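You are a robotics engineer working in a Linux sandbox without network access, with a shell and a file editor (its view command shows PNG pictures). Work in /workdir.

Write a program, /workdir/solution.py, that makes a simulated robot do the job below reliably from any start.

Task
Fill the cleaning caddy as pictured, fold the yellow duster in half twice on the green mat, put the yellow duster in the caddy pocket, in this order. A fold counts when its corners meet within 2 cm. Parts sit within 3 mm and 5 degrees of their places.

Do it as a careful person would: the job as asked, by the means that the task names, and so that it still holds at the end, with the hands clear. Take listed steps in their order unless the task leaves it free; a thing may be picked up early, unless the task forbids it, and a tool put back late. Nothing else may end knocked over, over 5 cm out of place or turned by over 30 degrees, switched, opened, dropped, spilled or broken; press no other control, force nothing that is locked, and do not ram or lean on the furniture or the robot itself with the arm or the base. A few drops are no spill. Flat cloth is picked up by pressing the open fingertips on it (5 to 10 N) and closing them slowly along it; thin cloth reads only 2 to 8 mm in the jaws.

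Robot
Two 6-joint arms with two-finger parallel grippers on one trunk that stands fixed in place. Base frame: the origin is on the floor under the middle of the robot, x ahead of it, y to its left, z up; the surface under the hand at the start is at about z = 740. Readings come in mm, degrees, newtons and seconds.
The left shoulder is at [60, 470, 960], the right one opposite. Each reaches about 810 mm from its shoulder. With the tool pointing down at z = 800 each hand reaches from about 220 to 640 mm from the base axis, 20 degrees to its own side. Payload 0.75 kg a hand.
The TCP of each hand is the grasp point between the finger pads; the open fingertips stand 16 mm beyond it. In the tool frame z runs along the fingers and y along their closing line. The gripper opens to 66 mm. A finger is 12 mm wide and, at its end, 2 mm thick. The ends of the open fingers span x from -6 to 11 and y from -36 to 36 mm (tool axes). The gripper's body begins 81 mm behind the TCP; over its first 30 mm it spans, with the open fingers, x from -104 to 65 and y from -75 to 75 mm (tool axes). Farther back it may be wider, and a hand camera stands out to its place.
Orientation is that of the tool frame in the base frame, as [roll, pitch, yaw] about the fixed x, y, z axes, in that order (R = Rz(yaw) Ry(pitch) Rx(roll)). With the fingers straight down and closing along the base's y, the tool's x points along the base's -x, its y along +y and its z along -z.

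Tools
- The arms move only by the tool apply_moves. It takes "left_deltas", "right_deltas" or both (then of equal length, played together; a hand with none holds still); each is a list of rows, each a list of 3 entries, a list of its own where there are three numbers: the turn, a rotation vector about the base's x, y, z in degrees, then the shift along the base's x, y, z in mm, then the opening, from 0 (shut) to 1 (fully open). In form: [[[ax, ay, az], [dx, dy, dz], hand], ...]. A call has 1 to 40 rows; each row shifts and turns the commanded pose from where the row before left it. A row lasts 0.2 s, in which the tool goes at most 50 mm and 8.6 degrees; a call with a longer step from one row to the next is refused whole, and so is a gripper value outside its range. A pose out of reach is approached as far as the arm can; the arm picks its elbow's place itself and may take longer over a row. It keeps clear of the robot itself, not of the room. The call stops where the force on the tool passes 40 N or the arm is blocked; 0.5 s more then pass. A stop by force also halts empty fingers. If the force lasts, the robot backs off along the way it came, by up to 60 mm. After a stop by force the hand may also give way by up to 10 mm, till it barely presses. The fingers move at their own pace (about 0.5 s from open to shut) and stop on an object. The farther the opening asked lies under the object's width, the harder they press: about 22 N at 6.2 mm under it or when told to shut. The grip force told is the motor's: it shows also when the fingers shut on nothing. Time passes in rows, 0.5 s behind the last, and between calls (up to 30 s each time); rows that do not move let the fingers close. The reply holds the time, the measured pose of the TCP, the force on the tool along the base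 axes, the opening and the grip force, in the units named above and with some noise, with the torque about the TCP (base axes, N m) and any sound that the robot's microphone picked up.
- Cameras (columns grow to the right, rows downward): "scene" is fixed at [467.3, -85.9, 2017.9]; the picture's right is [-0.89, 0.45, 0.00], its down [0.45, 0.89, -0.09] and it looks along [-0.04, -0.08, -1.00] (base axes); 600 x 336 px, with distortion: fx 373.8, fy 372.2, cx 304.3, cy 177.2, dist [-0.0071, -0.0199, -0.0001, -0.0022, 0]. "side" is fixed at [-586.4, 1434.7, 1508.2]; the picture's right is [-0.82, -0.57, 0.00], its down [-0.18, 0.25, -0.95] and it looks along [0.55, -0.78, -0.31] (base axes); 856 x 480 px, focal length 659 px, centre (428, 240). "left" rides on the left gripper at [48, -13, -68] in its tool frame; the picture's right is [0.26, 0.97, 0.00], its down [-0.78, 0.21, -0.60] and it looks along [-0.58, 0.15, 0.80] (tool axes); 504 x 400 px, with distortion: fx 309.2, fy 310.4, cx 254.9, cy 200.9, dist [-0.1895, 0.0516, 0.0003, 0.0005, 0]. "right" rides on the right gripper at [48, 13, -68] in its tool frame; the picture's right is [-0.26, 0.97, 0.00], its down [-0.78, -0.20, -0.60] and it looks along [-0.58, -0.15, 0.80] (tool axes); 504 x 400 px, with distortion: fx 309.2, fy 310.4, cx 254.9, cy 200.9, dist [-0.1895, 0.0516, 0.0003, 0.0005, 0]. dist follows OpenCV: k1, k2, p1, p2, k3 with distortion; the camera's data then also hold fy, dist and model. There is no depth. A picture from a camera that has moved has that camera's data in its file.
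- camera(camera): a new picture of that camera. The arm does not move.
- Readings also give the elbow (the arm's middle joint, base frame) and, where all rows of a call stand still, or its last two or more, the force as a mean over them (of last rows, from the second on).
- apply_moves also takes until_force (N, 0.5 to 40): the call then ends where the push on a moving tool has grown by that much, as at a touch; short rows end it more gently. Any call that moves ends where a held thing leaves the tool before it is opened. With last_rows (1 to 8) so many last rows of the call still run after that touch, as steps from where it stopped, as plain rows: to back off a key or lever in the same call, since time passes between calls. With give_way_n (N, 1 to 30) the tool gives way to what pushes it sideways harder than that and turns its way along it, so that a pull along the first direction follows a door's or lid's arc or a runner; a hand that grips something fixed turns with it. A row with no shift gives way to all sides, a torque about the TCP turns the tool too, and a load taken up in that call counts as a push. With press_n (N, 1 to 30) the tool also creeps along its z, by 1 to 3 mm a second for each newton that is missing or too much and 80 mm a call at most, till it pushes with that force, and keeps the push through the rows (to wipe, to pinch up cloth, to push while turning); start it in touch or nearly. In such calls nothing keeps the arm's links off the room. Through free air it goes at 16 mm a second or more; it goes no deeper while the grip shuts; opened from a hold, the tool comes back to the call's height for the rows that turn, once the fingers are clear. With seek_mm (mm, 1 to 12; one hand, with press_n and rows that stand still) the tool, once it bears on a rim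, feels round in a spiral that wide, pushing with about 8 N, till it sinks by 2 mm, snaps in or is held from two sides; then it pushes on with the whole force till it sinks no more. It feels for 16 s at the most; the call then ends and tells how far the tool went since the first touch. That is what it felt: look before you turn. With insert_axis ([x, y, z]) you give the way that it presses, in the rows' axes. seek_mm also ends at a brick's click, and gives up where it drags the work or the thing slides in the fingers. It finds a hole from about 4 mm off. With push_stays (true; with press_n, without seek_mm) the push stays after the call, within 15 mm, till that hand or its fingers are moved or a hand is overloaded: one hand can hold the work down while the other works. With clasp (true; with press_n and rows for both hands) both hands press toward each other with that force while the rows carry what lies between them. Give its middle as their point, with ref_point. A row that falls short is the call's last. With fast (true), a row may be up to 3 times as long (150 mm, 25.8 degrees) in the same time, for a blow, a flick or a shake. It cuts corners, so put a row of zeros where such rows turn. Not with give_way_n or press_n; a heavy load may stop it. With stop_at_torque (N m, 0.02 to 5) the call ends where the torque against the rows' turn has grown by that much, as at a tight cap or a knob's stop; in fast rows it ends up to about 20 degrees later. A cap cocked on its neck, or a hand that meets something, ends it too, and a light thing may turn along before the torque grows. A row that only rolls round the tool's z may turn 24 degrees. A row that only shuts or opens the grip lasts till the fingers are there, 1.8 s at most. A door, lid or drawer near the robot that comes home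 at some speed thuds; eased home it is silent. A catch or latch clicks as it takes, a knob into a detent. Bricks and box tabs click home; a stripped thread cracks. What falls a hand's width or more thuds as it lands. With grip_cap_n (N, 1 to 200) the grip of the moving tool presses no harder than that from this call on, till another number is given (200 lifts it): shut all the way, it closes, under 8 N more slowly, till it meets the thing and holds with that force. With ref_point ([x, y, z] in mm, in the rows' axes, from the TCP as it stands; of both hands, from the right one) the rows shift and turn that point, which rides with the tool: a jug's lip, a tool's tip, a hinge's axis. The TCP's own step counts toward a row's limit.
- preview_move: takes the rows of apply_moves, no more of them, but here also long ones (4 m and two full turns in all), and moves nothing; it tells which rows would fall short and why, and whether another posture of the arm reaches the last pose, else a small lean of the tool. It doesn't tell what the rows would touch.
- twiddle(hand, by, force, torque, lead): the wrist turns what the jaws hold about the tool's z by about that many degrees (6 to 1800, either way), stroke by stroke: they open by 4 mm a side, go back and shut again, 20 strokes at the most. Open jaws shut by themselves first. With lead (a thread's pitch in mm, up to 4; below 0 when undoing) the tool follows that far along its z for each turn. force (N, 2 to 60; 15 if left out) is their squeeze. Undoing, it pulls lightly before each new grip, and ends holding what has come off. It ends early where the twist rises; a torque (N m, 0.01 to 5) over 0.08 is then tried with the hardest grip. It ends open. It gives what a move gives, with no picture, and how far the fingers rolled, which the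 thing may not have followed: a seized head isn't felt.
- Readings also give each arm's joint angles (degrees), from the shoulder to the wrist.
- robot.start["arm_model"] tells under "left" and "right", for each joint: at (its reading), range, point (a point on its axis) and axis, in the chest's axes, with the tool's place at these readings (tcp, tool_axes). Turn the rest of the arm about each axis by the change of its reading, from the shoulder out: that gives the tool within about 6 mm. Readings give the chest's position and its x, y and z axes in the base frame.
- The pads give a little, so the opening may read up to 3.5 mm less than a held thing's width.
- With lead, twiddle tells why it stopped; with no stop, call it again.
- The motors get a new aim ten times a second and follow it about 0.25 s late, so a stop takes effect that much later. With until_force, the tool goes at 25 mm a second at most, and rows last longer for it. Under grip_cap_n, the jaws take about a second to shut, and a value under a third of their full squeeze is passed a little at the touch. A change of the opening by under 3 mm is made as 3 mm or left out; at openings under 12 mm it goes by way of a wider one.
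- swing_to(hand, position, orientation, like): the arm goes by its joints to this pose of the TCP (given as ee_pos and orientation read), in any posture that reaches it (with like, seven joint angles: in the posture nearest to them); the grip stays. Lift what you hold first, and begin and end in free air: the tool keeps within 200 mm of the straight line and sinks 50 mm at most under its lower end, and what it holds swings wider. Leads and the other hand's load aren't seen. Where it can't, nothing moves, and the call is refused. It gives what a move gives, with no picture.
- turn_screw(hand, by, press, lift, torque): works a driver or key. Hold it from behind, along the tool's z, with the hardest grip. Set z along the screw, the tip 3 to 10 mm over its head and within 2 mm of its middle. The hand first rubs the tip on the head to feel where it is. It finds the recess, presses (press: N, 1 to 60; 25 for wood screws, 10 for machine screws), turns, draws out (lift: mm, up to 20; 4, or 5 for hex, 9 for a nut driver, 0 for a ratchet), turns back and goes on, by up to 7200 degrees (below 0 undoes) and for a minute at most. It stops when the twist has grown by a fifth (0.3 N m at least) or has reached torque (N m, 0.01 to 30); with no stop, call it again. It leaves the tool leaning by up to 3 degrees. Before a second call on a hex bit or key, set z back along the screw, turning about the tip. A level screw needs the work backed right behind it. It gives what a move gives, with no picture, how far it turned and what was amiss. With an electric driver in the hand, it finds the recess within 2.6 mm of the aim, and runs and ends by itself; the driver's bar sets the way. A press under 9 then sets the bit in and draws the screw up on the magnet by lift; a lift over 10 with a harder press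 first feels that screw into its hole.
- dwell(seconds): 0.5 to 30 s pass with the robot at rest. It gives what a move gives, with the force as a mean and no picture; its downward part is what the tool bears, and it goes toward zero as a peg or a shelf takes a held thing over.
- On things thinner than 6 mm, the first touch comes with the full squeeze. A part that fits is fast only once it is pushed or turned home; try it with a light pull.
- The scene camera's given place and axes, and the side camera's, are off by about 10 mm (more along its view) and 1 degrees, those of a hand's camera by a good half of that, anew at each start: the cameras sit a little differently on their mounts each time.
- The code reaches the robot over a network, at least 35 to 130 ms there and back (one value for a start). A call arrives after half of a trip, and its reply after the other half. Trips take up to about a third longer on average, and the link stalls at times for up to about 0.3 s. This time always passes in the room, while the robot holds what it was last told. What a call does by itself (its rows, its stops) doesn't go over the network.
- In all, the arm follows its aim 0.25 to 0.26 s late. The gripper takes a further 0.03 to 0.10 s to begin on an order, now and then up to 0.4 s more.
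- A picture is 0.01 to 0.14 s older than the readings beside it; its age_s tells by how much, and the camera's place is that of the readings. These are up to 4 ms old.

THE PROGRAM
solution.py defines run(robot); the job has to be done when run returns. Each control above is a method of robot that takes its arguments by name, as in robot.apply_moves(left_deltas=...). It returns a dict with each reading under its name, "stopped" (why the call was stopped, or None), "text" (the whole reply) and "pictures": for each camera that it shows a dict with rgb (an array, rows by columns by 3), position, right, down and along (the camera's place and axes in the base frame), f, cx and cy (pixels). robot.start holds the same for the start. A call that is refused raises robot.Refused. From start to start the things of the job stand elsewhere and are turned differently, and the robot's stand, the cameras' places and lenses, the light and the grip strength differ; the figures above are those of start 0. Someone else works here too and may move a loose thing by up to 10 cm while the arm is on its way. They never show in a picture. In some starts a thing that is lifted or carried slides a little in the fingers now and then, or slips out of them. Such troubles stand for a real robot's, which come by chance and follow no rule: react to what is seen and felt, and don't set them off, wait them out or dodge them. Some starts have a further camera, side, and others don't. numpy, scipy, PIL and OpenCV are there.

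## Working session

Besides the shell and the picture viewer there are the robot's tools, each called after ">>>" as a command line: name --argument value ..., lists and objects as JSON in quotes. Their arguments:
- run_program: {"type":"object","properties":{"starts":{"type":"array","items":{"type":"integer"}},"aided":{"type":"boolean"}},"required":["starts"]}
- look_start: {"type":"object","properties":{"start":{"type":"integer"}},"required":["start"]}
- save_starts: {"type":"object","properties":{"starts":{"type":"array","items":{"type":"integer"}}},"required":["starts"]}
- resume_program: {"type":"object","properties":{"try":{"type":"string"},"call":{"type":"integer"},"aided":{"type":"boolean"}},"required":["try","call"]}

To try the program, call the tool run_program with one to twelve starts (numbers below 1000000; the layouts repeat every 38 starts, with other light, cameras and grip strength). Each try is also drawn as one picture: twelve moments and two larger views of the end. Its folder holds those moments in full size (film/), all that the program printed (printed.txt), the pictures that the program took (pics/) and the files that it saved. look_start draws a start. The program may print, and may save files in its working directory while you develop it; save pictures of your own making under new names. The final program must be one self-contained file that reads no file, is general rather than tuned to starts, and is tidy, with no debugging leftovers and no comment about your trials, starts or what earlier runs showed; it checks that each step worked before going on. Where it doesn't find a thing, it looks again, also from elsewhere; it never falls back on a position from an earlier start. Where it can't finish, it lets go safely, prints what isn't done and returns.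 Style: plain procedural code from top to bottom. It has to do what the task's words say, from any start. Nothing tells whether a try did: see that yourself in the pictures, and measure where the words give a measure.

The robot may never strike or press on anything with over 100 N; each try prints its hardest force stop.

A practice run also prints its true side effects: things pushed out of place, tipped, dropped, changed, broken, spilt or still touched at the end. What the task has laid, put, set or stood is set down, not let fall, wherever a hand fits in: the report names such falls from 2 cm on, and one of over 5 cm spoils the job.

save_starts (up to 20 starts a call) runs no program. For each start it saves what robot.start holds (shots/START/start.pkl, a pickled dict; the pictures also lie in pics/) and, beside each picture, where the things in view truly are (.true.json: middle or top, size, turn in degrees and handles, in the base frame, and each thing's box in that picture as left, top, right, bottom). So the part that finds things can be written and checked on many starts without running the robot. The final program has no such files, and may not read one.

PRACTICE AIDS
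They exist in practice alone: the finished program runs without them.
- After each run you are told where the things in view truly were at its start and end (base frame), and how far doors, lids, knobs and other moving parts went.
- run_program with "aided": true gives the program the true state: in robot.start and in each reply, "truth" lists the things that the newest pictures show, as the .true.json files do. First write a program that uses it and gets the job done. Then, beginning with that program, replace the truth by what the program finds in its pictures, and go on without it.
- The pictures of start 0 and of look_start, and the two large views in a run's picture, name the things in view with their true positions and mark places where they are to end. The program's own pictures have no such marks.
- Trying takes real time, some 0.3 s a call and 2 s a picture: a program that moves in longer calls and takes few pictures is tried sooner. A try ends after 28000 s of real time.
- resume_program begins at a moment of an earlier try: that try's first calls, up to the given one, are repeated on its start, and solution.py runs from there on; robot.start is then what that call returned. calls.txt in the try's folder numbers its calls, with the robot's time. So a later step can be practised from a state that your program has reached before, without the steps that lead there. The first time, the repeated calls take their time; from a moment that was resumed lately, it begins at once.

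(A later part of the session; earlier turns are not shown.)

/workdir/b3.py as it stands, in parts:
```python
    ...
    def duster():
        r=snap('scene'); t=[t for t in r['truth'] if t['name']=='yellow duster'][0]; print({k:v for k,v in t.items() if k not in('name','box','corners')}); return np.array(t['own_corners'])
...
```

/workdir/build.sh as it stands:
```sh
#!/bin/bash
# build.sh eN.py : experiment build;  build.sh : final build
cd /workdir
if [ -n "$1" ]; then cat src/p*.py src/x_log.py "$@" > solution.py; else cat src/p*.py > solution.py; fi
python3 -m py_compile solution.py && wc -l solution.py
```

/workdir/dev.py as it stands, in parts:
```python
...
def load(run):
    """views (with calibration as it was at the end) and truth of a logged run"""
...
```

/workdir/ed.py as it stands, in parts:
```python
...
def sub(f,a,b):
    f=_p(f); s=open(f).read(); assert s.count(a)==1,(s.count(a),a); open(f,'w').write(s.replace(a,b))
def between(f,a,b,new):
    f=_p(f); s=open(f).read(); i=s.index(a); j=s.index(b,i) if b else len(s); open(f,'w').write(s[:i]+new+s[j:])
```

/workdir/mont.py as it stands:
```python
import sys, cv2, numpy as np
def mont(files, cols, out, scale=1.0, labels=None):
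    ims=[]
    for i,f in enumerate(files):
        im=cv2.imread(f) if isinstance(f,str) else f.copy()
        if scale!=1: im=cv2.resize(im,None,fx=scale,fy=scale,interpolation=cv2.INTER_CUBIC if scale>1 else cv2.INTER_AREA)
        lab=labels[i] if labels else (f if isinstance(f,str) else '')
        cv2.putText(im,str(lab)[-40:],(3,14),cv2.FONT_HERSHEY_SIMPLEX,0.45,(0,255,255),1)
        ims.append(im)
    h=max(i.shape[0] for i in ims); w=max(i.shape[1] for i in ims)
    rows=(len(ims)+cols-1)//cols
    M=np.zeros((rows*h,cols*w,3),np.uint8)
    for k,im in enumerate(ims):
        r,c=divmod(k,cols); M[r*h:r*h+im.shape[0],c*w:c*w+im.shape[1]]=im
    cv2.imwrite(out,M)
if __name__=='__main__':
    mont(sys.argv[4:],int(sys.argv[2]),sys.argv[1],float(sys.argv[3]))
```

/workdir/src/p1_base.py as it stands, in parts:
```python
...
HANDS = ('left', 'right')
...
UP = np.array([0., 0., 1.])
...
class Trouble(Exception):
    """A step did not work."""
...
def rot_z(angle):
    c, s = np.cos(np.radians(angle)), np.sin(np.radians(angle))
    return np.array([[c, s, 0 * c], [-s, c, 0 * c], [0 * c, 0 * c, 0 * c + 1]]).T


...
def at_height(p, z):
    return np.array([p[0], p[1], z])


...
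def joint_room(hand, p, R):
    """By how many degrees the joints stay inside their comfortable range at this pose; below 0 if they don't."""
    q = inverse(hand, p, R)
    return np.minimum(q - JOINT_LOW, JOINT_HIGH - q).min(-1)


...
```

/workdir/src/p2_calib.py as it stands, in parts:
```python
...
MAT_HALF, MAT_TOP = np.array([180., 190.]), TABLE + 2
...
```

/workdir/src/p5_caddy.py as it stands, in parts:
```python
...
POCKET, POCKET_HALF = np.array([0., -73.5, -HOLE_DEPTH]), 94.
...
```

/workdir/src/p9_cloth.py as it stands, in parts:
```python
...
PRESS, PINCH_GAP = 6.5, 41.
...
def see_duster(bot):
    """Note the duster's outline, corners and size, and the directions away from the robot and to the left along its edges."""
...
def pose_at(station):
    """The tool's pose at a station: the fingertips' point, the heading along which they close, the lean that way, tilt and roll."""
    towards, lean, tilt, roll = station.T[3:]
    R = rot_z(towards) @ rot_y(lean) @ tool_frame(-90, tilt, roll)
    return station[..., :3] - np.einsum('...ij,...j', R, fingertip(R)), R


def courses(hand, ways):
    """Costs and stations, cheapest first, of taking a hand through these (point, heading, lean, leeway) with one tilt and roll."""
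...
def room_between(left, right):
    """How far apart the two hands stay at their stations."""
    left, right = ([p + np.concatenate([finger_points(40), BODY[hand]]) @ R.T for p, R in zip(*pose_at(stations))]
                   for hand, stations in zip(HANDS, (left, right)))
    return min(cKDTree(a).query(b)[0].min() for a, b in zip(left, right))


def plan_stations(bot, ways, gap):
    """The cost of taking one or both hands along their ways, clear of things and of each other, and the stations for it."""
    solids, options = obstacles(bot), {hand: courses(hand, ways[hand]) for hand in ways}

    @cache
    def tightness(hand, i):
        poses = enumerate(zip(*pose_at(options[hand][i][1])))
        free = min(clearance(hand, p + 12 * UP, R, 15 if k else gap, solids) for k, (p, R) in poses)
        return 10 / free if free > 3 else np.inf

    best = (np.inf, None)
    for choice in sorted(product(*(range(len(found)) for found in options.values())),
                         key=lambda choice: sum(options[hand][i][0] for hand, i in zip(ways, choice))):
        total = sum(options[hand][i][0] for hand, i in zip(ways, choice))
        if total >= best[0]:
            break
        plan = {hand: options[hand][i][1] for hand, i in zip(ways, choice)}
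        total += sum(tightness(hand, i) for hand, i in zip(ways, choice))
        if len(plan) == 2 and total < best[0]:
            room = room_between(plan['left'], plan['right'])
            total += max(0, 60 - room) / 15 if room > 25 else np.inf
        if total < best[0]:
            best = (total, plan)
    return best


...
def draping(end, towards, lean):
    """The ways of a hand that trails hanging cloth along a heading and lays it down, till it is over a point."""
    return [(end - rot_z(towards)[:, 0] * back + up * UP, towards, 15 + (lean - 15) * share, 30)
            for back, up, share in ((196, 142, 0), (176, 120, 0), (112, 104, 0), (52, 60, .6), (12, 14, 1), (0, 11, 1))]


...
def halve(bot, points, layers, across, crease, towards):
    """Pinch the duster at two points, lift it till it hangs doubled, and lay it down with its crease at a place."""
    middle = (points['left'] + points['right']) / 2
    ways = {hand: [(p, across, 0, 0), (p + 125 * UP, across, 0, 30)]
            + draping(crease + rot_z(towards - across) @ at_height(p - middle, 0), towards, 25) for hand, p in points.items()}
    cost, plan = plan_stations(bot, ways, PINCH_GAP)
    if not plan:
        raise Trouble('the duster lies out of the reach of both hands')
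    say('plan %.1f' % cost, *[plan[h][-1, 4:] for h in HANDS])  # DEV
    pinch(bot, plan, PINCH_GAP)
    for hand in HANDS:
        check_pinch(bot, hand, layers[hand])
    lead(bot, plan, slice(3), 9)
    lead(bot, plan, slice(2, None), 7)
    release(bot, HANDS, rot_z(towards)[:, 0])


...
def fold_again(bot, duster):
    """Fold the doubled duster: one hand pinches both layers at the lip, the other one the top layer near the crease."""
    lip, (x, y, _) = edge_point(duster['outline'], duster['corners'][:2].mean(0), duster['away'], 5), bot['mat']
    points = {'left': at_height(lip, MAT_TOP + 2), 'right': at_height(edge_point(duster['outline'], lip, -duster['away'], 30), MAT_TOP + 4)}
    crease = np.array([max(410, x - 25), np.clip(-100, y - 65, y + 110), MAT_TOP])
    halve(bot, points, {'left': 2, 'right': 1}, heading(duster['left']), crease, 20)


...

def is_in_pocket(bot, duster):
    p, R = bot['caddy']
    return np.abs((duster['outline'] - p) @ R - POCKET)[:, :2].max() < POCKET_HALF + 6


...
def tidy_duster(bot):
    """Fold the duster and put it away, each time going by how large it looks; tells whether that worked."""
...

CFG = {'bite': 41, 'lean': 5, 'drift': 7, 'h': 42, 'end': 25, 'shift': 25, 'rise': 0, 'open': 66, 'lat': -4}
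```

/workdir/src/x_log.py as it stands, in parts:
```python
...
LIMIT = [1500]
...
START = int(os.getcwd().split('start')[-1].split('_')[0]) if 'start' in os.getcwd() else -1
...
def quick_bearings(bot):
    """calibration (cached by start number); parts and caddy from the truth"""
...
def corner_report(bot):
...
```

```bash
cd /workdir; cat > t_pl2.py <<'EOF'
from dev import *
say=lambda *a:None
for run in sys.argv[1:]:
    L=pickle.load(open(f'runs/{run}/log.pkl','rb')); old=pickle.load(open(f'runs/{run}/bot.pkl','rb'))
    E=[e for e in L if e['tag'].endswith('duster 2')]
    bot=pickle.loads(E[0]['state']); bot['ground']=old['ground']; d=bot['duster']
    def halve(bot, points, layers, across, crease, towards):
        middle = (points['left'] + points['right']) / 2
        print(run,points,across,crease)
        for dc in ([0,0,0],[0,20,0],[20,0,0],[-20,0,0]):
          for tw in (towards,towards-15,towards+15):
            ways = {hand: [(p, across, 0, 0), (p + 125 * UP, across, 0, 30)] + draping(crease+dc + rot_z(tw - across) @ at_height(p - middle, 0), tw, 25) for hand, p in points.items()}
            cost,plan=plan_stations(bot,ways,41)
            C={h:courses(h,ways[h]) for h in HANDS}
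            print(dc,tw,'%.1f'%cost,[len(C[h]) for h in HANDS], plan and [joint_room(h,*pose_at(plan[h])).round() for h in HANDS], plan and room_between(plan['left'],plan['right']).round(), plan and [plan[h][0,5:] for h in HANDS])
    fold_again(bot,d)
EOF
python3 t_pl2.py 038_start0 039_start0
```

```text
Traceback (most recent call last):
  File "/workdir/t_pl2.py", line 16, in <module>
    fold_again(bot,d)
    ~~~~~~~~~~^^^^^^^
  File "/workdir/src/p9_cloth.py", line 219, in fold_again
    halve(bot, points, {'left': 2, 'right': 1}, heading(duster['left']), crease, 20)
    ~~~~~^^^^^^^^^^^^^^^^^^^^^^^^^^^^^^^^^^^^^^^^^^^^^^^^^^^^^^^^^^^^^^^^^^^^^^^^^^^
  File "/workdir/src/p9_cloth.py", line 198, in halve
    pinch(bot, plan, PINCH_GAP)
    ~~~~~^^^^^^^^^^^^^^^^^^^^^^
  File "/workdir/src/p9_cloth.py", line 139, in pinch
    travel(bot, hand, raised(hand, p, R, p[2] + 40), obstacles(bot), gap=gap)
    ~~~~~~^^^^^^^^^^^^^^^^^^^^^^^^^^^^^^^^^^^^^^^^^^^^^^^^^^^^^^^^^^^^^^^^^^^
  File "/workdir/src/p7_find.py", line 20, in travel
    follow(bot, {hand: path + path[-1:] * rest}, None if gap is None else {hand: [min(gap / FULL_OPENING, 1)]})
    ~~~~~~^^^^^^^^^^^^^^^^^^^^^^^^^^^^^^^^^^^^^^^^^^^^^^^^^^^^^^^^^^^^^^^^^^^^^^^^^^^^^^^^^^^^^^^^^^^^^^^^^^^^^
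  File "/workdir/src/p1_base.py", line 263, in follow
    play(bot, {hand: aims_for(hand, bot[hand], paths[hand]) for hand in paths}, grips)
    ~~~~^^^^^^^^^^^^^^^^^^^^^^^^^^^^^^^^^^^^^^^^^^^^^^^^^^^^^^^^^^^^^^^^^^^^^^^^^^^^^^
  File "/workdir/src/p1_base.py", line 248, in play
    note_readings(bot, bot['robot'].apply_moves(**deltas))
                       ~~~^^^^^^^^^
KeyError: 'robot'
```

```bash
cd /workdir; sed -i 's/^    fold_again(bot,d)/    import dev; dev.halve=halve; fold_again(bot,d)/' t_pl2.py; python3 t_pl2.py 038_start0 039_start0
```

```text
038_start0 {'left': array([ 312.  , -118.58,  744.  ]), 'right': array([ 414.11, -143.89,  746.  ])} 76.07865243157914 [ 410. -100.  742.]
[0, 0, 0] 20 10.0 [8, 68] [array([ 4., 18., 35., 33., 31., 23., 14., 13.]), array([30., 42., 48., 50., 47., 29., 18., 15.])] 28.0 [array([27.,  0.]), array([0., 0.])]
[0, 0, 0] 5 10.7 [7, 64] [array([ 4., 18., 41., 38., 32., 19., 14., 12.]), array([30., 42., 34., 36., 41., 32., 18., 16.])] 28.0 [array([27.,  0.]), array([0., 0.])]
[0, 0, 0] 35 9.6 [6, 68] [array([ 4., 18., 24., 25., 27., 25., 19., 19.]), array([30., 42., 46., 49., 45., 26., 19., 16.])] 27.0 [array([27.,  0.]), array([0., 0.])]
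[0, 20, 0] 20 inf [8, 65] None None None
[0, 20, 0] 5 11.6 [6, 60] [array([ 4., 18., 41., 40., 35., 22., 15., 13.]), array([30., 42., 32., 34., 40., 30., 16., 17.])] 27.0 [array([27.,  0.]), array([0., 0.])]
[0, 20, 0] 35 9.7 [6, 68] [array([ 4., 18., 29., 29., 31., 28., 22., 21.]), array([30., 42., 45., 48., 43., 24., 16., 17.])] 27.0 [array([27.,  0.]), array([0., 0.])]
[20, 0, 0] 20 9.9 [8, 66] [array([ 5., 19., 35., 33., 31., 22., 13., 13.]), array([30., 42., 47., 49., 45., 26., 15., 16.])] 32.0 [array([30.,  0.]), array([0., 0.])]
[20, 0, 0] 5 10.9 [7, 61] [array([ 4., 18., 39., 36., 30., 15., 14., 14.]), array([30., 42., 36., 38., 43., 29., 15., 16.])] 28.0 [array([27.,  0.]), array([0., 0.])]
[20, 0, 0] 35 9.6 [7, 68] [array([ 6., 16., 27., 27., 27., 24., 19., 19.]), array([30., 42., 45., 47., 43., 23., 15., 17.])] 37.0 [array([33.,  0.]), array([0., 0.])]
[-20, 0, 0] 20 9.1 [8, 68] [array([ 5., 19., 33., 30., 31., 27., 18., 17.]), array([30., 42., 49., 52., 49., 32., 17., 14.])] 32.0 [array([30.,  0.]), array([0., 0.])]
[-20, 0, 0] 5 9.7 [7, 66] [array([ 5., 19., 37., 36., 35., 23., 14., 14.]), array([30., 42., 31., 34., 40., 35., 22., 19.])] 32.0 [array([30.,  0.]), array([0., 0.])]
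[-20, 0, 0] 35 9.9 [7, 68] [array([ 4., 18., 26., 26., 29., 27., 21., 21.]), array([30., 42., 47., 50., 47., 29., 18., 15.])] 28.0 [array([27.,  0.]), array([0., 0.])]
039_start0 {'left': array([ 316.59, -116.22,  744.  ]), 'right': array([ 418.7 , -142.38,  746.  ])} 75.63237115245602 [ 410. -100.  742.]
[0, 0, 0] 20 9.8 [8, 67] [array([ 4., 19., 35., 33., 31., 23., 14., 13.]), array([29., 41., 48., 50., 47., 29., 18., 15.])] 28.0 [array([27.,  0.]), array([0., 0.])]
[0, 0, 0] 5 10.6 [7, 63] [array([ 4., 19., 41., 38., 32., 19., 14., 12.]), array([29., 41., 34., 36., 41., 32., 18., 16.])] 28.0 [array([27.,  0.]), array([0., 0.])]
[0, 0, 0] 35 9.5 [6, 67] [array([ 4., 19., 24., 25., 28., 25., 19., 19.]), array([29., 41., 46., 49., 45., 26., 19., 16.])] 27.0 [array([27.,  0.]), array([0., 0.])]
[0, 20, 0] 20 inf [8, 64] None None None
[0, 20, 0] 5 11.5 [6, 59] [array([ 4., 19., 41., 40., 35., 22., 15., 13.]), array([29., 41., 32., 34., 40., 30., 16., 17.])] 27.0 [array([27.,  0.]), array([0., 0.])]
[0, 20, 0] 35 9.6 [6, 67] [array([ 4., 19., 29., 29., 31., 28., 22., 21.]), array([29., 41., 45., 48., 43., 24., 16., 17.])] 27.0 [array([27.,  0.]), array([0., 0.])]
[20, 0, 0] 20 9.8 [8, 65] [array([ 6., 20., 35., 33., 31., 22., 13., 13.]), array([29., 41., 47., 49., 45., 26., 15., 16.])] 32.0 [array([30.,  0.]), array([0., 0.])]
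[20, 0, 0] 5 10.8 [7, 60] [array([ 4., 19., 39., 36., 30., 15., 14., 14.]), array([29., 41., 36., 38., 43., 29., 15., 16.])] 28.0 [array([27.,  0.]), array([0., 0.])]
[20, 0, 0] 35 9.5 [7, 67] [array([ 7., 16., 27., 27., 27., 24., 19., 19.]), array([29., 41., 45., 47., 43., 23., 15., 17.])] 37.0 [array([33.,  0.]), array([0., 0.])]
[-20, 0, 0] 20 9.1 [8, 67] [array([ 6., 20., 33., 30., 31., 27., 18., 17.]), array([29., 41., 49., 52., 49., 32., 17., 14.])] 32.0 [array([30.,  0.]), array([0., 0.])]
[-20, 0, 0] 5 9.6 [7, 65] [array([ 6., 20., 37., 36., 35., 23., 14., 14.]), array([29., 41., 31., 34., 40., 35., 22., 19.])] 32.0 [array([30.,  0.]), array([0., 0.])]
[-20, 0, 0] 35 9.8 [7, 67] [array([ 4., 19., 26., 26., 29., 27., 21., 21.]), array([29., 41., 47., 50., 47., 29., 18., 15.])] 28.0 [array([27.,  0.]), array([0., 0.])]
```

```bash
cd /workdir; python3 - <<'EOF'
from ed import *
f='src/p9_cloth.py'
between(f,"def halve(bot","    say('plan %.1f'",'''def halve(bot, points, layers, across, crease, towards):
    """Pinch the duster at two points, lift it till it hangs doubled, and lay it down with its crease at about a place."""
    middle = (points['left'] + points['right']) / 2
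    for shift, swing in ((0, 0), (-20, 0), (20, 15), (-20, -15)):
        ways = {hand: [(p, across, 0, 0), (p + 125 * UP, across, 0, 30)] + draping(
            crease + [shift, 0, 0] + rot_z(towards + swing - across) @ at_height(p - middle, 0), towards + swing, 25)
            for hand, p in points.items()}
        cost, plan = plan_stations(bot, ways, PINCH_GAP)
        if plan:
            break
    else:
        raise Trouble('the duster lies out of the reach of both hands')
''')
sub(f,"if room > 25 else","if room > 20 else")
sub(f,"-duster['away'], 30), MAT_TOP + 4)}","-duster['away'], CFG['inset']), MAT_TOP + 4)}")
sub(f,"'lat': -4}","'lat': -4, 'inset': 30}")
sub(f,'''def is_in_pocket(bot, duster):
    p, R = bot['caddy']
''','''def is_in_pocket(bot, duster):
    p, R = bot['caddy']
    say('margins', (POCKET_HALF + ((duster['outline'] - p) @ R - POCKET)[:, :2].min(0)).round(), (POCKET_HALF - ((duster['outline'] - p) @ R - POCKET)[:, :2].max(0)).round())  # DEV
''')
EOF
cat ed.py; sed -n '/^def halve/,/^def fold_once/p' src/p9_cloth.py
cat > e24.py <<'EOF'
STARTS = [0, 1, 7, 19, 22, 16, 9, 8, 38, 39, 45, 2]


def experiment(bot):
    k = STARTS.index(START)
    LIMIT[0] = 300
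    CFG.update(inset=22, tries=3)
    quick_bearings(bot)
    tidy_duster(bot)
    is_in_pocket(bot, see_duster(bot))
    say('R', corner_report(bot))
EOF
./build.sh e24.py
```

```text
import os
def _p(f): return f if os.path.exists(f) else '/workdir/src/'+f
def sub(f,a,b):
    f=_p(f); s=open(f).read(); assert s.count(a)==1,(s.count(a),a); open(f,'w').write(s.replace(a,b))
def between(f,a,b,new):
    f=_p(f); s=open(f).read(); i=s.index(a); j=s.index(b,i) if b else len(s); open(f,'w').write(s[:i]+new+s[j:])
def halve(bot, points, layers, across, crease, towards):
    """Pinch the duster at two points, lift it till it hangs doubled, and lay it down with its crease at about a place."""
    middle = (points['left'] + points['right']) / 2
    for shift, swing in ((0, 0), (-20, 0), (20, 15), (-20, -15)):
        ways = {hand: [(p, across, 0, 0), (p + 125 * UP, across, 0, 30)] + draping(
            crease + [shift, 0, 0] + rot_z(towards + swing - across) @ at_height(p - middle, 0), towards + swing, 25)
            for hand, p in points.items()}
        cost, plan = plan_stations(bot, ways, PINCH_GAP)
        if plan:
            break
    else:
        raise Trouble('the duster lies out of the reach of both hands')
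    say('plan %.1f' % cost, *[plan[h][-1, 4:] for h in HANDS])  # DEV
    pinch(bot, plan, PINCH_GAP)
    for hand in HANDS:
        check_pinch(bot, hand, layers[hand])
    lead(bot, plan, slice(3), 9)
    lead(bot, plan, slice(2, None), 7)
    release(bot, HANDS, rot_z(towards)[:, 0])


def fold_once(bot, duster):
2115 solution.py
```

>>> run_program --starts '[0,1,7,19,22,16,9,8,38,39,45,2]' --aided true

```text
start 0: the program ran to its end; ended at 146 s after 43 calls; force stops 0; side effects: none; picture: runs/041_start0/film.png
truly, at the start (base frame, mm): cleaning caddy middle [496.0, -529.0, 753.0], turned -92.0 degrees; contact spray can middle [306.0, 272.0, 792.0], turned -56.0 degrees; key polish bottle middle [548.0, 134.0, 788.0], turned 142.0 degrees; swab tube middle [579.0, 216.0, 782.0], turned -48.0 degrees; key brush middle [475.0, 73.0, 786.0], turned -59.0 degrees; head cleaner bottle middle [617.0, 140.0, 775.0], turned -5.0 degrees; fader grease pot middle [309.0, 60.0, 763.0], turned -157.0 degrees; dust blower middle [489.0, 254.0, 794.0], turned -165.0 degrees; cleaning cassette box middle [459.0, 160.0, 773.0], turned -109.0 degrees; screen wipes pack middle [415.0, 66.0, 770.0], turned -98.0 degrees; yellow duster middle [414.0, -217.0, 743.0], its own corners [[252.0, -90.0, 743.0], [285.0, -369.0, 744.0], [567.0, -340.0, 743.0], [534.0, -61.0, 743.0]], 100% lying open; green mat top [410.0, -185.0, 742.0], turned -90.0 degrees; caddy pocket top [423.0, -527.0, 746.0], turned -92.0 degrees; modular synth middle [440.0, 705.0, 772.0], turned -90.0 degrees; yellow patch plug middle [337.0, 534.0, 745.0], turned -176.0 degrees; yellow patch plug middle [293.0, 534.0, 745.0], turned -177.0 degrees
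truly, at the end (base frame, mm): cleaning caddy middle [496.0, -529.0, 753.0], turned -92.0 degrees; contact spray can middle [306.0, 272.0, 792.0], turned -56.0 degrees; key polish bottle middle [548.0, 134.0, 788.0], turned 142.0 degrees; swab tube middle [579.0, 216.0, 782.0], turned -48.0 degrees; key brush middle [475.0, 73.0, 786.0], turned -59.0 degrees; head cleaner bottle middle [617.0, 140.0, 775.0], turned -5.0 degrees; fader grease pot middle [309.0, 60.0, 763.0], turned -157.0 degrees; dust blower middle [489.0, 254.0, 794.0], turned -165.0 degrees; cleaning cassette box middle [459.0, 160.0, 773.0], turned -109.0 degrees; screen wipes pack middle [415.0, 66.0, 770.0], turned -98.0 degrees; yellow duster middle [361.0, -127.0, 746.0], its own corners [[288.0, -94.0, 743.0], [279.0, -91.0, 745.0], [277.0, -97.0, 743.0], [282.0, -109.0, 748.0]], 28% lying open; green mat top [410.0, -185.0, 742.0], turned -90.0 degrees; caddy pocket top [423.0, -527.0, 746.0], turned -92.0 degrees; yellow patch plug middle [293.0, 534.0, 745.0], turned -177.0 degrees; yellow patch plug middle [337.0, 534.0, 745.0], turned -176.0 degrees; modular synth middle [440.0, 705.0, 772.0], turned -90.0 degrees
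the duster's lowest layer was not caught; trying again

start 1: the program ran to its end; ended at 169 s after 47 calls; force stops 0; side effects: none; picture: runs/041_start1/film.png
truly, at the start (base frame, mm): cleaning caddy middle [454.0, -427.0, 753.0], turned 91.0 degrees; contact spray can middle [535.0, 214.0, 792.0], turned -46.0 degrees; key polish bottle middle [466.0, 107.0, 788.0], turned 100.0 degrees; swab tube middle [693.0, 181.0, 782.0], turned 66.0 degrees; key brush middle [515.0, 309.0, 786.0], turned 68.0 degrees; head cleaner bottle middle [622.0, 248.0, 775.0], turned 74.0 degrees; fader grease pot middle [319.0, 132.0, 763.0], turned -145.0 degrees; dust blower middle [622.0, 160.0, 794.0], turned 43.0 degrees; cleaning cassette box middle [337.0, 254.0, 773.0], turned -65.0 degrees; screen wipes pack middle [390.0, 117.0, 770.0], turned 102.0 degrees; yellow duster middle [461.0, -136.0, 743.0], its own corners [[304.0, -2.0, 743.0], [326.0, -282.0, 744.0], [609.0, -265.0, 743.0], [587.0, 15.0, 743.0]], 100% lying open; green mat top [460.0, -135.0, 742.0], turned -90.0 degrees; caddy pocket top [527.0, -427.0, 746.0], turned 91.0 degrees; yellow patch plug middle [387.0, 584.0, 745.0], turned -176.0 degrees; yellow patch plug middle [343.0, 584.0, 745.0], turned -177.0 degrees; modular synth middle [490.0, 755.0, 772.0], turned -90.0 degrees
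truly, at the end (base frame, mm): cleaning caddy middle [454.0, -427.0, 753.0], turned 91.0 degrees; contact spray can middle [535.0, 214.0, 792.0], turned -46.0 degrees; key polish bottle middle [466.0, 107.0, 788.0], turned 100.0 degrees; swab tube middle [693.0, 181.0, 782.0], turned 66.0 degrees; key brush middle [515.0, 309.0, 786.0], turned 68.0 degrees; head cleaner bottle middle [622.0, 248.0, 775.0], turned 74.0 degrees; fader grease pot middle [319.0, 132.0, 763.0], turned -145.0 degrees; dust blower middle [622.0, 160.0, 794.0], turned 43.0 degrees; cleaning cassette box middle [337.0, 254.0, 773.0], turned -65.0 degrees; screen wipes pack middle [390.0, 117.0, 770.0], turned 102.0 degrees; yellow duster middle [535.0, -420.0, 751.0], its own corners [[477.0, -348.0, 747.0], [480.0, -361.0, 760.0], [467.0, -358.0, 765.0], [476.0, -368.0, 747.0]], 28% lying open; green mat top [460.0, -135.0, 742.0], turned -90.0 degrees; caddy pocket top [527.0, -427.0, 746.0], turned 91.0 degrees; yellow patch plug middle [343.0, 584.0, 745.0], turned -177.0 degrees; yellow patch plug middle [387.0, 584.0, 745.0], turned -176.0 degrees; yellow patch lead middle [365.0, 487.0, 742.0]

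start 7: the program ran to its end; ended at 164 s after 46 calls; force stops 0; side effects: none; picture: runs/041_start7/film.png
truly, at the start (base frame, mm): cleaning caddy middle [473.0, -357.0, 753.0], turned -84.0 degrees; contact spray can middle [543.0, 362.0, 792.0], turned 81.0 degrees; key polish bottle middle [475.0, 301.0, 788.0], turned -53.0 degrees; swab tube middle [368.0, 369.0, 782.0], turned -47.0 degrees; key brush middle [684.0, 293.0, 786.0], turned 179.0 degrees; head cleaner bottle middle [593.0, 316.0, 775.0], turned 91.0 degrees; fader grease pot middle [294.0, 228.0, 763.0], turned -141.0 degrees; dust blower middle [317.0, 438.0, 794.0], turned -31.0 degrees; cleaning cassette box middle [452.0, 413.0, 773.0], turned -81.0 degrees; screen wipes pack middle [392.0, 285.0, 770.0], turned 8.0 degrees; yellow duster middle [481.0, 5.0, 743.0], its own corners [[325.0, 140.0, 743.0], [345.0, -140.0, 744.0], [628.0, -125.0, 743.0], [608.0, 155.0, 743.0]], 100% lying open; green mat top [460.0, 15.0, 742.0], turned -90.0 degrees; caddy pocket top [400.0, -365.0, 746.0], turned -84.0 degrees
truly, at the end (base frame, mm): cleaning caddy middle [473.0, -357.0, 753.0], turned -84.0 degrees; contact spray can middle [543.0, 362.0, 792.0], turned 81.0 degrees; key polish bottle middle [475.0, 301.0, 788.0], turned -53.0 degrees; swab tube middle [368.0, 369.0, 782.0], turned -47.0 degrees; key brush middle [684.0, 293.0, 786.0], turned 179.0 degrees; head cleaner bottle middle [593.0, 316.0, 775.0], turned 91.0 degrees; fader grease pot middle [294.0, 228.0, 763.0], turned -141.0 degrees; dust blower middle [317.0, 438.0, 794.0], turned -31.0 degrees; cleaning cassette box middle [452.0, 413.0, 773.0], turned -81.0 degrees; screen wipes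 pack middle [392.0, 285.0, 770.0], turned 8.0 degrees; yellow duster middle [404.0, -362.0, 751.0], its own corners [[328.0, -299.0, 747.0], [334.0, -314.0, 763.0], [329.0, -314.0, 763.0], [335.0, -316.0, 748.0]], 28% lying open; green mat top [460.0, 15.0, 742.0], turned -90.0 degrees; caddy pocket top [400.0, -365.0, 746.0], turned -84.0 degrees; yellow patch lead middle [365.0, 637.0, 742.0]; yellow patch plug middle [343.0, 734.0, 745.0], turned -177.0 degrees; yellow patch plug middle [387.0, 734.0, 745.0], turned -176.0 degrees

start 19: the program ran to its end; ended at 170 s after 47 calls; force stops 0; side effects: none; picture: runs/041_start19/film.png
truly, at the start (base frame, mm): cleaning caddy middle [528.0, -528.0, 753.0], turned -82.0 degrees; contact spray can middle [281.0, 149.0, 792.0], turned 72.0 degrees; key polish bottle middle [514.0, 255.0, 788.0], turned 165.0 degrees; swab tube middle [446.0, 125.0, 782.0], turned 69.0 degrees; key brush middle [517.0, 108.0, 786.0], turned 135.0 degrees; head cleaner bottle middle [569.0, 129.0, 775.0], turned 9.0 degrees; fader grease pot middle [626.0, 246.0, 763.0], turned -4.0 degrees; dust blower middle [378.0, 120.0, 794.0], turned -99.0 degrees; cleaning cassette box middle [456.0, 211.0, 773.0], turned -86.0 degrees; screen wipes pack middle [404.0, 190.0, 770.0], turned -125.0 degrees; yellow duster middle [454.0, -145.0, 743.0], its own corners [[304.0, -3.0, 743.0], [311.0, -284.0, 744.0], [595.0, -282.0, 743.0], [588.0, -1.0, 743.0]], 100% lying open; green mat top [460.0, -135.0, 742.0], turned -90.0 degrees; caddy pocket top [455.0, -538.0, 746.0], turned -82.0 degrees; yellow patch plug middle [387.0, 584.0, 745.0], turned -176.0 degrees; yellow patch plug middle [343.0, 584.0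, 745.0], turned -177.0 degrees; modular synth middle [490.0, 755.0, 772.0], turned -90.0 degrees
truly, at the end (base frame, mm): cleaning caddy middle [528.0, -528.0, 753.0], turned -82.0 degrees; contact spray can middle [281.0, 149.0, 792.0], turned 72.0 degrees; key polish bottle middle [514.0, 255.0, 788.0], turned 165.0 degrees; swab tube middle [446.0, 125.0, 782.0], turned 69.0 degrees; key brush middle [517.0, 108.0, 786.0], turned 135.0 degrees; head cleaner bottle middle [569.0, 129.0, 775.0], turned 9.0 degrees; fader grease pot middle [626.0, 246.0, 763.0], turned -4.0 degrees; dust blower middle [378.0, 120.0, 794.0], turned -99.0 degrees; cleaning cassette box middle [456.0, 211.0, 773.0], turned -86.0 degrees; screen wipes pack middle [404.0, 190.0, 770.0], turned -125.0 degrees; yellow duster middle [466.0, -538.0, 754.0], its own corners [[391.0, -487.0, 748.0], [390.0, -496.0, 754.0], [385.0, -496.0, 749.0], [390.0, -499.0, 747.0]], 27% lying open; green mat top [460.0, -135.0, 742.0], turned -90.0 degrees; caddy pocket top [455.0, -538.0, 746.0], turned -82.0 degrees; yellow patch plug middle [343.0, 584.0, 745.0], turned -177.0 degrees; yellow patch plug middle [387.0, 584.0, 745.0], turned -176.0 degrees; yellow patch lead middle [365.0, 487.0, 742.0]

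start 22: the program ran to its end; ended at 167 s after 44 calls; force stops 0; side effects: none; picture: runs/041_start22/film.png
truly, at the start (base frame, mm): cleaning caddy middle [495.0, -355.0, 753.0], turned -76.0 degrees; contact spray can middle [596.0, 337.0, 792.0], turned 48.0 degrees; key polish bottle middle [492.0, 408.0, 788.0], turned -14.0 degrees; swab tube middle [599.0, 433.0, 782.0], turned 35.0 degrees; key brush middle [703.0, 279.0, 786.0], turned 42.0 degrees; head cleaner bottle middle [428.0, 326.0, 775.0], turned -176.0 degrees; fader grease pot middle [308.0, 259.0, 763.0], turned -23.0 degrees; dust blower middle [685.0, 468.0, 794.0], turned 156.0 degrees; cleaning cassette box middle [297.0, 394.0, 773.0], turned -74.0 degrees; screen wipes pack middle [517.0, 243.0, 770.0], turned -168.0 degrees; yellow duster middle [448.0, 44.0, 743.0], its own corners [[297.0, 185.0, 743.0], [307.0, -96.0, 744.0], [590.0, -92.0, 743.0], [581.0, 189.0, 743.0]], 100% lying open; green mat top [460.0, 15.0, 742.0], turned -90.0 degrees; caddy pocket top [423.0, -374.0, 746.0], turned -76.0 degrees; yellow patch plug middle [343.0, 734.0, 745.0], turned -177.0 degrees; yellow patch plug middle [387.0, 734.0, 745.0], turned -176.0 degrees; yellow patch lead middle [365.0, 637.0, 742.0]
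truly, at the end (base frame, mm): cleaning caddy middle [495.0, -355.0, 753.0], turned -76.0 degrees; contact spray can middle [596.0, 337.0, 792.0], turned 48.0 degrees; key polish bottle middle [492.0, 408.0, 788.0], turned -14.0 degrees; swab tube middle [599.0, 433.0, 782.0], turned 35.0 degrees; key brush middle [703.0, 279.0, 786.0], turned 42.0 degrees; head cleaner bottle middle [428.0, 326.0, 775.0], turned -176.0 degrees; fader grease pot middle [308.0, 259.0, 763.0], turned -23.0 degrees; dust blower middle [685.0, 468.0, 794.0], turned 156.0 degrees; cleaning cassette box middle [297.0, 394.0, 773.0], turned -74.0 degrees; screen wipes pack middle [517.0, 243.0, 770.0], turned -168.0 degrees; yellow duster middle [430.0, -377.0, 751.0], its own corners [[354.0, -316.0, 747.0], [356.0, -332.0, 759.0], [353.0, -334.0, 758.0], [361.0, -332.0, 749.0]], 27% lying open; green mat top [460.0, 15.0, 742.0], turned -90.0 degrees; caddy pocket top [423.0, -374.0, 746.0], turned -76.0 degrees; yellow patch lead middle [365.0, 637.0, 742.0]; yellow patch plug middle [343.0, 734.0, 745.0], turned -177.0 degrees; yellow patch plug middle [387.0, 734.0, 745.0], turned -176.0 degrees

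start 16: the program ran to its end; ended at 165 s after 50 calls; force stops 0; side effects: none; picture: runs/041_start16/film.png
truly, at the start (base frame, mm): cleaning caddy middle [643.0, -500.0, 753.0], turned 93.0 degrees; contact spray can middle [596.0, 102.0, 792.0], turned -62.0 degrees; key polish bottle middle [652.0, 298.0, 788.0], turned 128.0 degrees; swab tube middle [688.0, 204.0, 782.0], turned -22.0 degrees; key brush middle [485.0, 140.0, 786.0], turned -177.0 degrees; head cleaner bottle middle [680.0, 138.0, 775.0], turned 133.0 degrees; fader grease pot middle [395.0, 326.0, 763.0], turned 31.0 degrees; dust blower middle [574.0, 210.0, 794.0], turned -172.0 degrees; cleaning cassette box middle [422.0, 219.0, 773.0], turned -88.0 degrees; screen wipes pack middle [417.0, 117.0, 770.0], turned 65.0 degrees; yellow duster middle [511.0, -136.0, 743.0], its own corners [[354.0, -2.0, 743.0], [376.0, -282.0, 744.0], [659.0, -265.0, 743.0], [637.0, 15.0, 743.0]], 100% lying open; green mat top [510.0, -135.0, 742.0], turned -90.0 degrees; caddy pocket top [716.0, -496.0, 746.0], turned 93.0 degrees; yellow patch plug middle [393.0, 584.0, 745.0], turned -177.0 degrees; yellow patch plug middle [437.0, 584.0, 745.0], turned -176.0 degrees; modular synth middle [540.0, 755.0, 772.0], turned -90.0 degrees
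truly, at the end (base frame, mm): cleaning caddy middle [643.0, -500.0, 753.0], turned 93.0 degrees; contact spray can middle [596.0, 102.0, 792.0], turned -62.0 degrees; key polish bottle middle [652.0, 298.0, 788.0], turned 128.0 degrees; swab tube middle [688.0, 204.0, 782.0], turned -22.0 degrees; key brush middle [485.0, 140.0, 786.0], turned -177.0 degrees; head cleaner bottle middle [680.0, 138.0, 775.0], turned 133.0 degrees; fader grease pot middle [395.0, 326.0, 763.0], turned 31.0 degrees; dust blower middle [574.0, 210.0, 794.0], turned -172.0 degrees; cleaning cassette box middle [422.0, 219.0, 773.0], turned -88.0 degrees; screen wipes pack middle [417.0, 117.0, 770.0], turned 65.0 degrees; yellow duster middle [427.0, -129.0, 747.0], its own corners [[356.0, -70.0, 744.0], [358.0, -86.0, 755.0], [355.0, -89.0, 756.0], [362.0, -90.0, 744.0]], 27% lying open; green mat top [510.0, -135.0, 742.0], turned -90.0 degrees; caddy pocket top [716.0, -496.0, 746.0], turned 93.0 degrees; yellow patch plug middle [393.0, 584.0, 745.0], turned -177.0 degrees; yellow patch plug middle [437.0, 584.0, 745.0], turned -176.0 degrees; yellow patch lead middle [415.0, 487.0, 742.0]
the duster's lowest layer was not caught; trying again

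start 9: the program ran to its end; ended at 165 s after 43 calls; force stops 0; side effects: none; picture: runs/041_start9/film.png
truly, at the start (base frame, mm): cleaning caddy middle [548.0, -442.0, 753.0], turned 100.0 degrees; contact spray can middle [321.0, 179.0, 792.0], turned 97.0 degrees; key polish bottle middle [556.0, 334.0, 788.0], turned 69.0 degrees; swab tube middle [721.0, 346.0, 782.0], turned -73.0 degrees; key brush middle [720.0, 283.0, 786.0], turned -155.0 degrees; head cleaner bottle middle [601.0, 258.0, 775.0], turned 149.0 degrees; fader grease pot middle [306.0, 303.0, 763.0], turned 7.0 degrees; dust blower middle [519.0, 171.0, 794.0], turned -111.0 degrees; cleaning cassette box middle [453.0, 266.0, 773.0], turned -44.0 degrees; screen wipes pack middle [298.0, 122.0, 771.0], turned -138.0 degrees; yellow duster middle [438.0, -76.0, 743.0], its own corners [[281.0, 58.0, 743.0], [303.0, -223.0, 744.0], [587.0, -204.0, 743.0], [564.0, 76.0, 743.0]], 100% lying open; green mat top [460.0, -85.0, 742.0], turned -90.0 degrees; caddy pocket top [621.0, -429.0, 746.0], turned 100.0 degrees; yellow patch plug middle [343.0, 634.0, 745.0], turned -177.0 degrees; yellow patch plug middle [387.0, 634.0, 745.0], turned -176.0 degrees; modular synth middle [490.0, 805.0, 772.0], turned -90.0 degrees
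truly, at the end (base frame, mm): cleaning caddy middle [548.0, -442.0, 753.0], turned 100.0 degrees; contact spray can middle [321.0, 179.0, 792.0], turned 97.0 degrees; key polish bottle middle [556.0, 334.0, 788.0], turned 69.0 degrees; swab tube middle [721.0, 346.0, 782.0], turned -73.0 degrees; key brush middle [720.0, 283.0, 786.0], turned -155.0 degrees; head cleaner bottle middle [601.0, 258.0, 775.0], turned 149.0 degrees; fader grease pot middle [306.0, 303.0, 763.0], turned 7.0 degrees; dust blower middle [519.0, 171.0, 794.0], turned -111.0 degrees; cleaning cassette box middle [453.0, 266.0, 773.0], turned -44.0 degrees; screen wipes pack middle [298.0, 122.0, 771.0], turned -138.0 degrees; yellow duster middle [630.0, -426.0, 752.0], its own corners [[558.0, -368.0, 747.0], [555.0, -384.0, 761.0], [548.0, -385.0, 760.0], [560.0, -384.0, 747.0]], 27% lying open; green mat top [460.0, -85.0, 742.0], turned -90.0 degrees; caddy pocket top [621.0, -429.0, 746.0], turned 100.0 degrees; yellow patch plug middle [343.0, 634.0, 745.0], turned -177.0 degrees; yellow patch plug middle [387.0, 634.0, 745.0], turned -176.0 degrees; yellow patch lead middle [365.0, 537.0, 742.0]

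start 8: the program ran to its end; ended at 173 s after 43 calls; force stops 0; side effects: none; picture: runs/041_start8/film.png
truly, at the start (base frame, mm): cleaning caddy middle [471.0, -354.0, 753.0], turned -93.0 degrees; contact spray can middle [411.0, 274.0, 792.0], turned -85.0 degrees; key polish bottle middle [676.0, 283.0, 788.0], turned -27.0 degrees; swab tube middle [443.0, 385.0, 782.0], turned 121.0 degrees; key brush middle [607.0, 301.0, 786.0], turned -102.0 degrees; head cleaner bottle middle [668.0, 382.0, 775.0], turned -65.0 degrees; fader grease pot middle [291.0, 241.0, 763.0], turned -171.0 degrees; dust blower middle [542.0, 297.0, 794.0], turned 157.0 degrees; cleaning cassette box middle [327.0, 380.0, 773.0], turned -53.0 degrees; screen wipes pack middle [591.0, 217.0, 771.0], turned 42.0 degrees; yellow duster middle [474.0, -22.0, 743.0], its own corners [[317.0, 111.0, 743.0], [340.0, -169.0, 744.0], [623.0, -150.0, 743.0], [600.0, 130.0, 743.0]], 100% lying open; green mat top [460.0, 15.0, 742.0], turned -90.0 degrees; caddy pocket top [398.0, -350.0, 746.0], turned -93.0 degrees; yellow patch plug middle [343.0, 734.0, 745.0], turned -177.0 degrees; yellow patch plug middle [387.0, 734.0, 745.0], turned -176.0 degrees; yellow patch lead middle [365.0, 637.0, 742.0]
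truly, at the end (base frame, mm): cleaning caddy middle [471.0, -354.0, 753.0], turned -93.0 degrees; contact spray can middle [411.0, 274.0, 792.0], turned -85.0 degrees; key polish bottle middle [676.0, 283.0, 788.0], turned -27.0 degrees; swab tube middle [443.0, 385.0, 782.0], turned 121.0 degrees; key brush middle [607.0, 301.0, 786.0], turned -102.0 degrees; head cleaner bottle middle [668.0, 382.0, 775.0], turned -65.0 degrees; fader grease pot middle [291.0, 241.0, 763.0], turned -171.0 degrees; dust blower middle [542.0, 297.0, 794.0], turned 157.0 degrees; cleaning cassette box middle [327.0, 380.0, 773.0], turned -53.0 degrees; screen wipes pack middle [591.0, 217.0, 771.0], turned 42.0 degrees; yellow duster middle [401.0, -352.0, 753.0], its own corners [[337.0, -285.0, 747.0], [340.0, -294.0, 753.0], [332.0, -299.0, 754.0], [337.0, -297.0, 747.0]], 27% lying open; green mat top [460.0, 15.0, 742.0], turned -90.0 degrees; caddy pocket top [398.0, -350.0, 746.0], turned -93.0 degrees; yellow patch lead middle [365.0, 637.0, 742.0]; yellow patch plug middle [343.0, 734.0, 745.0], turned -177.0 degrees; yellow patch plug middle [387.0, 734.0, 745.0], turned -176.0 degrees

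start 38: the program ran to its end; ended at 169 s after 50 calls; force stops 0; side effects: none; picture: runs/041_start38/film.png
truly, at the start (base frame, mm): cleaning caddy middle [496.0, -529.0, 753.0], turned -92.0 degrees; contact spray can middle [306.0, 272.0, 792.0], turned -56.0 degrees; key polish bottle middle [548.0, 134.0, 788.0], turned 142.0 degrees; swab tube middle [579.0, 216.0, 782.0], turned -48.0 degrees; key brush middle [475.0, 73.0, 786.0], turned -59.0 degrees; head cleaner bottle middle [617.0, 140.0, 775.0], turned -5.0 degrees; fader grease pot middle [309.0, 60.0, 763.0], turned -157.0 degrees; dust blower middle [489.0, 254.0, 794.0], turned -165.0 degrees; cleaning cassette box middle [459.0, 160.0, 773.0], turned -109.0 degrees; screen wipes pack middle [415.0, 66.0, 770.0], turned -98.0 degrees; yellow duster middle [414.0, -217.0, 743.0], its own corners [[252.0, -90.0, 743.0], [285.0, -369.0, 744.0], [567.0, -340.0, 743.0], [534.0, -61.0, 743.0]], 100% lying open; green mat top [410.0, -185.0, 742.0], turned -90.0 degrees; caddy pocket top [423.0, -527.0, 746.0], turned -92.0 degrees; modular synth middle [440.0, 705.0, 772.0], turned -90.0 degrees; yellow patch plug middle [337.0, 534.0, 745.0], turned -176.0 degrees; yellow patch plug middle [293.0, 534.0, 745.0], turned -177.0 degrees
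truly, at the end (base frame, mm): cleaning caddy middle [496.0, -529.0, 753.0], turned -92.0 degrees; contact spray can middle [306.0, 272.0, 792.0], turned -56.0 degrees; key polish bottle middle [548.0, 134.0, 788.0], turned 142.0 degrees; swab tube middle [579.0, 216.0, 782.0], turned -48.0 degrees; key brush middle [475.0, 73.0, 786.0], turned -59.0 degrees; head cleaner bottle middle [617.0, 140.0, 775.0], turned -5.0 degrees; fader grease pot middle [309.0, 60.0, 763.0], turned -157.0 degrees; dust blower middle [489.0, 254.0, 794.0], turned -165.0 degrees; cleaning cassette box middle [459.0, 160.0, 773.0], turned -109.0 degrees; screen wipes pack middle [415.0, 66.0, 770.0], turned -98.0 degrees; yellow duster middle [428.0, -527.0, 753.0], its own corners [[368.0, -458.0, 747.0], [362.0, -476.0, 754.0], [355.0, -474.0, 749.0], [367.0, -480.0, 747.0]], 26% lying open; green mat top [410.0, -185.0, 742.0], turned -90.0 degrees; caddy pocket top [423.0, -527.0, 746.0], turned -92.0 degrees; yellow patch plug middle [293.0, 534.0, 745.0], turned -177.0 degrees; yellow patch plug middle [337.0, 534.0, 745.0], turned -176.0 degrees; modular synth middle [440.0, 705.0, 772.0], turned -90.0 degrees

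start 39: the program ran to its end; ended at 173 s after 48 calls; force stops 0; side effects: none; picture: runs/041_start39/film.png
truly, at the start (base frame, mm): cleaning caddy middle [454.0, -427.0, 753.0], turned 91.0 degrees; contact spray can middle [535.0, 214.0, 792.0], turned -46.0 degrees; key polish bottle middle [466.0, 107.0, 788.0], turned 100.0 degrees; swab tube middle [693.0, 181.0, 782.0], turned 66.0 degrees; key brush middle [515.0, 309.0, 786.0], turned 68.0 degrees; head cleaner bottle middle [622.0, 248.0, 775.0], turned 74.0 degrees; fader grease pot middle [319.0, 132.0, 763.0], turned -145.0 degrees; dust blower middle [622.0, 160.0, 794.0], turned 43.0 degrees; cleaning cassette box middle [337.0, 254.0, 773.0], turned -65.0 degrees; screen wipes pack middle [390.0, 117.0, 770.0], turned 102.0 degrees; yellow duster middle [461.0, -136.0, 743.0], its own corners [[304.0, -2.0, 743.0], [326.0, -282.0, 744.0], [609.0, -265.0, 743.0], [587.0, 15.0, 743.0]], 100% lying open; green mat top [460.0, -135.0, 742.0], turned -90.0 degrees; caddy pocket top [527.0, -427.0, 746.0], turned 91.0 degrees; yellow patch plug middle [387.0, 584.0, 745.0], turned -176.0 degrees; yellow patch plug middle [343.0, 584.0, 745.0], turned -177.0 degrees; modular synth middle [490.0, 755.0, 772.0], turned -90.0 degrees
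truly, at the end (base frame, mm): cleaning caddy middle [454.0, -427.0, 753.0], turned 91.0 degrees; contact spray can middle [535.0, 214.0, 792.0], turned -46.0 degrees; key polish bottle middle [466.0, 107.0, 788.0], turned 100.0 degrees; swab tube middle [693.0, 181.0, 782.0], turned 66.0 degrees; key brush middle [515.0, 309.0, 786.0], turned 68.0 degrees; head cleaner bottle middle [622.0, 248.0, 775.0], turned 74.0 degrees; fader grease pot middle [319.0, 132.0, 763.0], turned -145.0 degrees; dust blower middle [622.0, 160.0, 794.0], turned 43.0 degrees; cleaning cassette box middle [337.0, 254.0, 773.0], turned -65.0 degrees; screen wipes pack middle [390.0, 117.0, 770.0], turned 102.0 degrees; yellow duster middle [537.0, -427.0, 754.0], its own corners [[463.0, -373.0, 747.0], [462.0, -378.0, 752.0], [455.0, -384.0, 747.0], [461.0, -389.0, 747.0]], 26% lying open; green mat top [460.0, -135.0, 742.0], turned -90.0 degrees; caddy pocket top [527.0, -427.0, 746.0], turned 91.0 degrees; yellow patch plug middle [343.0, 584.0, 745.0], turned -177.0 degrees; yellow patch plug middle [387.0, 584.0, 745.0], turned -176.0 degrees; yellow patch lead middle [365.0, 487.0, 742.0]

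start 45: the program ran to its end; ended at 170 s after 51 calls; force stops 0; side effects: none; picture: runs/041_start45/film.png
truly, at the start (base frame, mm): cleaning caddy middle [473.0, -357.0, 753.0], turned -84.0 degrees; contact spray can middle [543.0, 362.0, 792.0], turned 81.0 degrees; key polish bottle middle [475.0, 301.0, 788.0], turned -53.0 degrees; swab tube middle [368.0, 369.0, 782.0], turned -47.0 degrees; key brush middle [684.0, 293.0, 786.0], turned 179.0 degrees; head cleaner bottle middle [593.0, 316.0, 775.0], turned 91.0 degrees; fader grease pot middle [294.0, 228.0, 763.0], turned -141.0 degrees; dust blower middle [317.0, 438.0, 794.0], turned -31.0 degrees; cleaning cassette box middle [452.0, 413.0, 773.0], turned -81.0 degrees; screen wipes pack middle [392.0, 285.0, 770.0], turned 8.0 degrees; yellow duster middle [481.0, 5.0, 743.0], its own corners [[325.0, 140.0, 743.0], [345.0, -140.0, 744.0], [628.0, -125.0, 743.0], [608.0, 155.0, 743.0]], 100% lying open; green mat top [460.0, 15.0, 742.0], turned -90.0 degrees; caddy pocket top [400.0, -365.0, 746.0], turned -84.0 degrees
truly, at the end (base frame, mm): cleaning caddy middle [473.0, -357.0, 753.0], turned -84.0 degrees; contact spray can middle [543.0, 362.0, 792.0], turned 81.0 degrees; key polish bottle middle [475.0, 301.0, 788.0], turned -53.0 degrees; swab tube middle [368.0, 369.0, 782.0], turned -47.0 degrees; key brush middle [684.0, 293.0, 786.0], turned 179.0 degrees; head cleaner bottle middle [593.0, 316.0, 775.0], turned 91.0 degrees; fader grease pot middle [294.0, 228.0, 763.0], turned -141.0 degrees; dust blower middle [317.0, 438.0, 794.0], turned -31.0 degrees; cleaning cassette box middle [452.0, 413.0, 773.0], turned -81.0 degrees; screen wipes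 pack middle [392.0, 285.0, 770.0], turned 8.0 degrees; yellow duster middle [405.0, -360.0, 751.0], its own corners [[335.0, -302.0, 747.0], [332.0, -307.0, 761.0], [326.0, -310.0, 760.0], [339.0, -322.0, 747.0]], 28% lying open; green mat top [460.0, 15.0, 742.0], turned -90.0 degrees; caddy pocket top [400.0, -365.0, 746.0], turned -84.0 degrees; yellow patch lead middle [365.0, 637.0, 742.0]; yellow patch plug middle [343.0, 734.0, 745.0], turned -177.0 degrees; yellow patch plug middle [387.0, 734.0, 745.0], turned -176.0 degrees

start 2: the program ran to its end; ended at 175 s after 44 calls; force stops 0; side effects: none; picture: runs/041_start2/film.png
truly, at the start (base frame, mm): cleaning caddy middle [476.0, -413.0, 753.0], turned 97.0 degrees; contact spray can middle [777.0, 230.0, 792.0], turned 134.0 degrees; key polish bottle middle [531.0, 404.0, 788.0], turned -45.0 degrees; swab tube middle [747.0, 389.0, 782.0], turned 0.0 degrees; key brush middle [536.0, 268.0, 786.0], turned 174.0 degrees; head cleaner bottle middle [593.0, 230.0, 775.0], turned -6.0 degrees; fader grease pot middle [611.0, 324.0, 763.0], turned 71.0 degrees; dust blower middle [357.0, 399.0, 794.0], turned 70.0 degrees; cleaning cassette box middle [460.0, 236.0, 773.0], turned -110.0 degrees; screen wipes pack middle [439.0, 324.0, 770.0], turned 158.0 degrees; yellow duster middle [511.0, -36.0, 743.0], its own corners [[354.0, 98.0, 743.0], [376.0, -182.0, 744.0], [659.0, -165.0, 743.0], [637.0, 115.0, 743.0]], 100% lying open; green mat top [510.0, -35.0, 742.0], turned -90.0 degrees; caddy pocket top [548.0, -403.0, 746.0], turned 97.0 degrees; yellow patch plug middle [393.0, 684.0, 745.0], turned -177.0 degrees; yellow patch plug middle [437.0, 684.0, 745.0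], turned -176.0 degrees; yellow patch lead middle [415.0, 587.0, 742.0]
truly, at the end (base frame, mm): cleaning caddy middle [476.0, -413.0, 753.0], turned 97.0 degrees; contact spray can middle [777.0, 230.0, 792.0], turned 134.0 degrees; key polish bottle middle [531.0, 404.0, 788.0], turned -45.0 degrees; swab tube middle [747.0, 389.0, 782.0], turned 0.0 degrees; key brush middle [536.0, 268.0, 786.0], turned 174.0 degrees; head cleaner bottle middle [593.0, 230.0, 775.0], turned -6.0 degrees; fader grease pot middle [611.0, 324.0, 763.0], turned 71.0 degrees; dust blower middle [357.0, 399.0, 794.0], turned 70.0 degrees; cleaning cassette box middle [460.0, 236.0, 773.0], turned -110.0 degrees; screen wipes pack middle [439.0, 324.0, 770.0], turned 158.0 degrees; yellow duster middle [555.0, -407.0, 751.0], its own corners [[488.0, -342.0, 747.0], [486.0, -350.0, 758.0], [483.0, -353.0, 759.0], [493.0, -359.0, 748.0]], 27% lying open; green mat top [510.0, -35.0, 742.0], turned -90.0 degrees; caddy pocket top [548.0, -403.0, 746.0], turned 97.0 degrees; yellow patch plug middle [393.0, 684.0, 745.0], turned -177.0 degrees; yellow patch lead middle [415.0, 587.0, 742.0]; yellow patch plug middle [437.0, 684.0, 745.0], turned -176.0 degrees
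```

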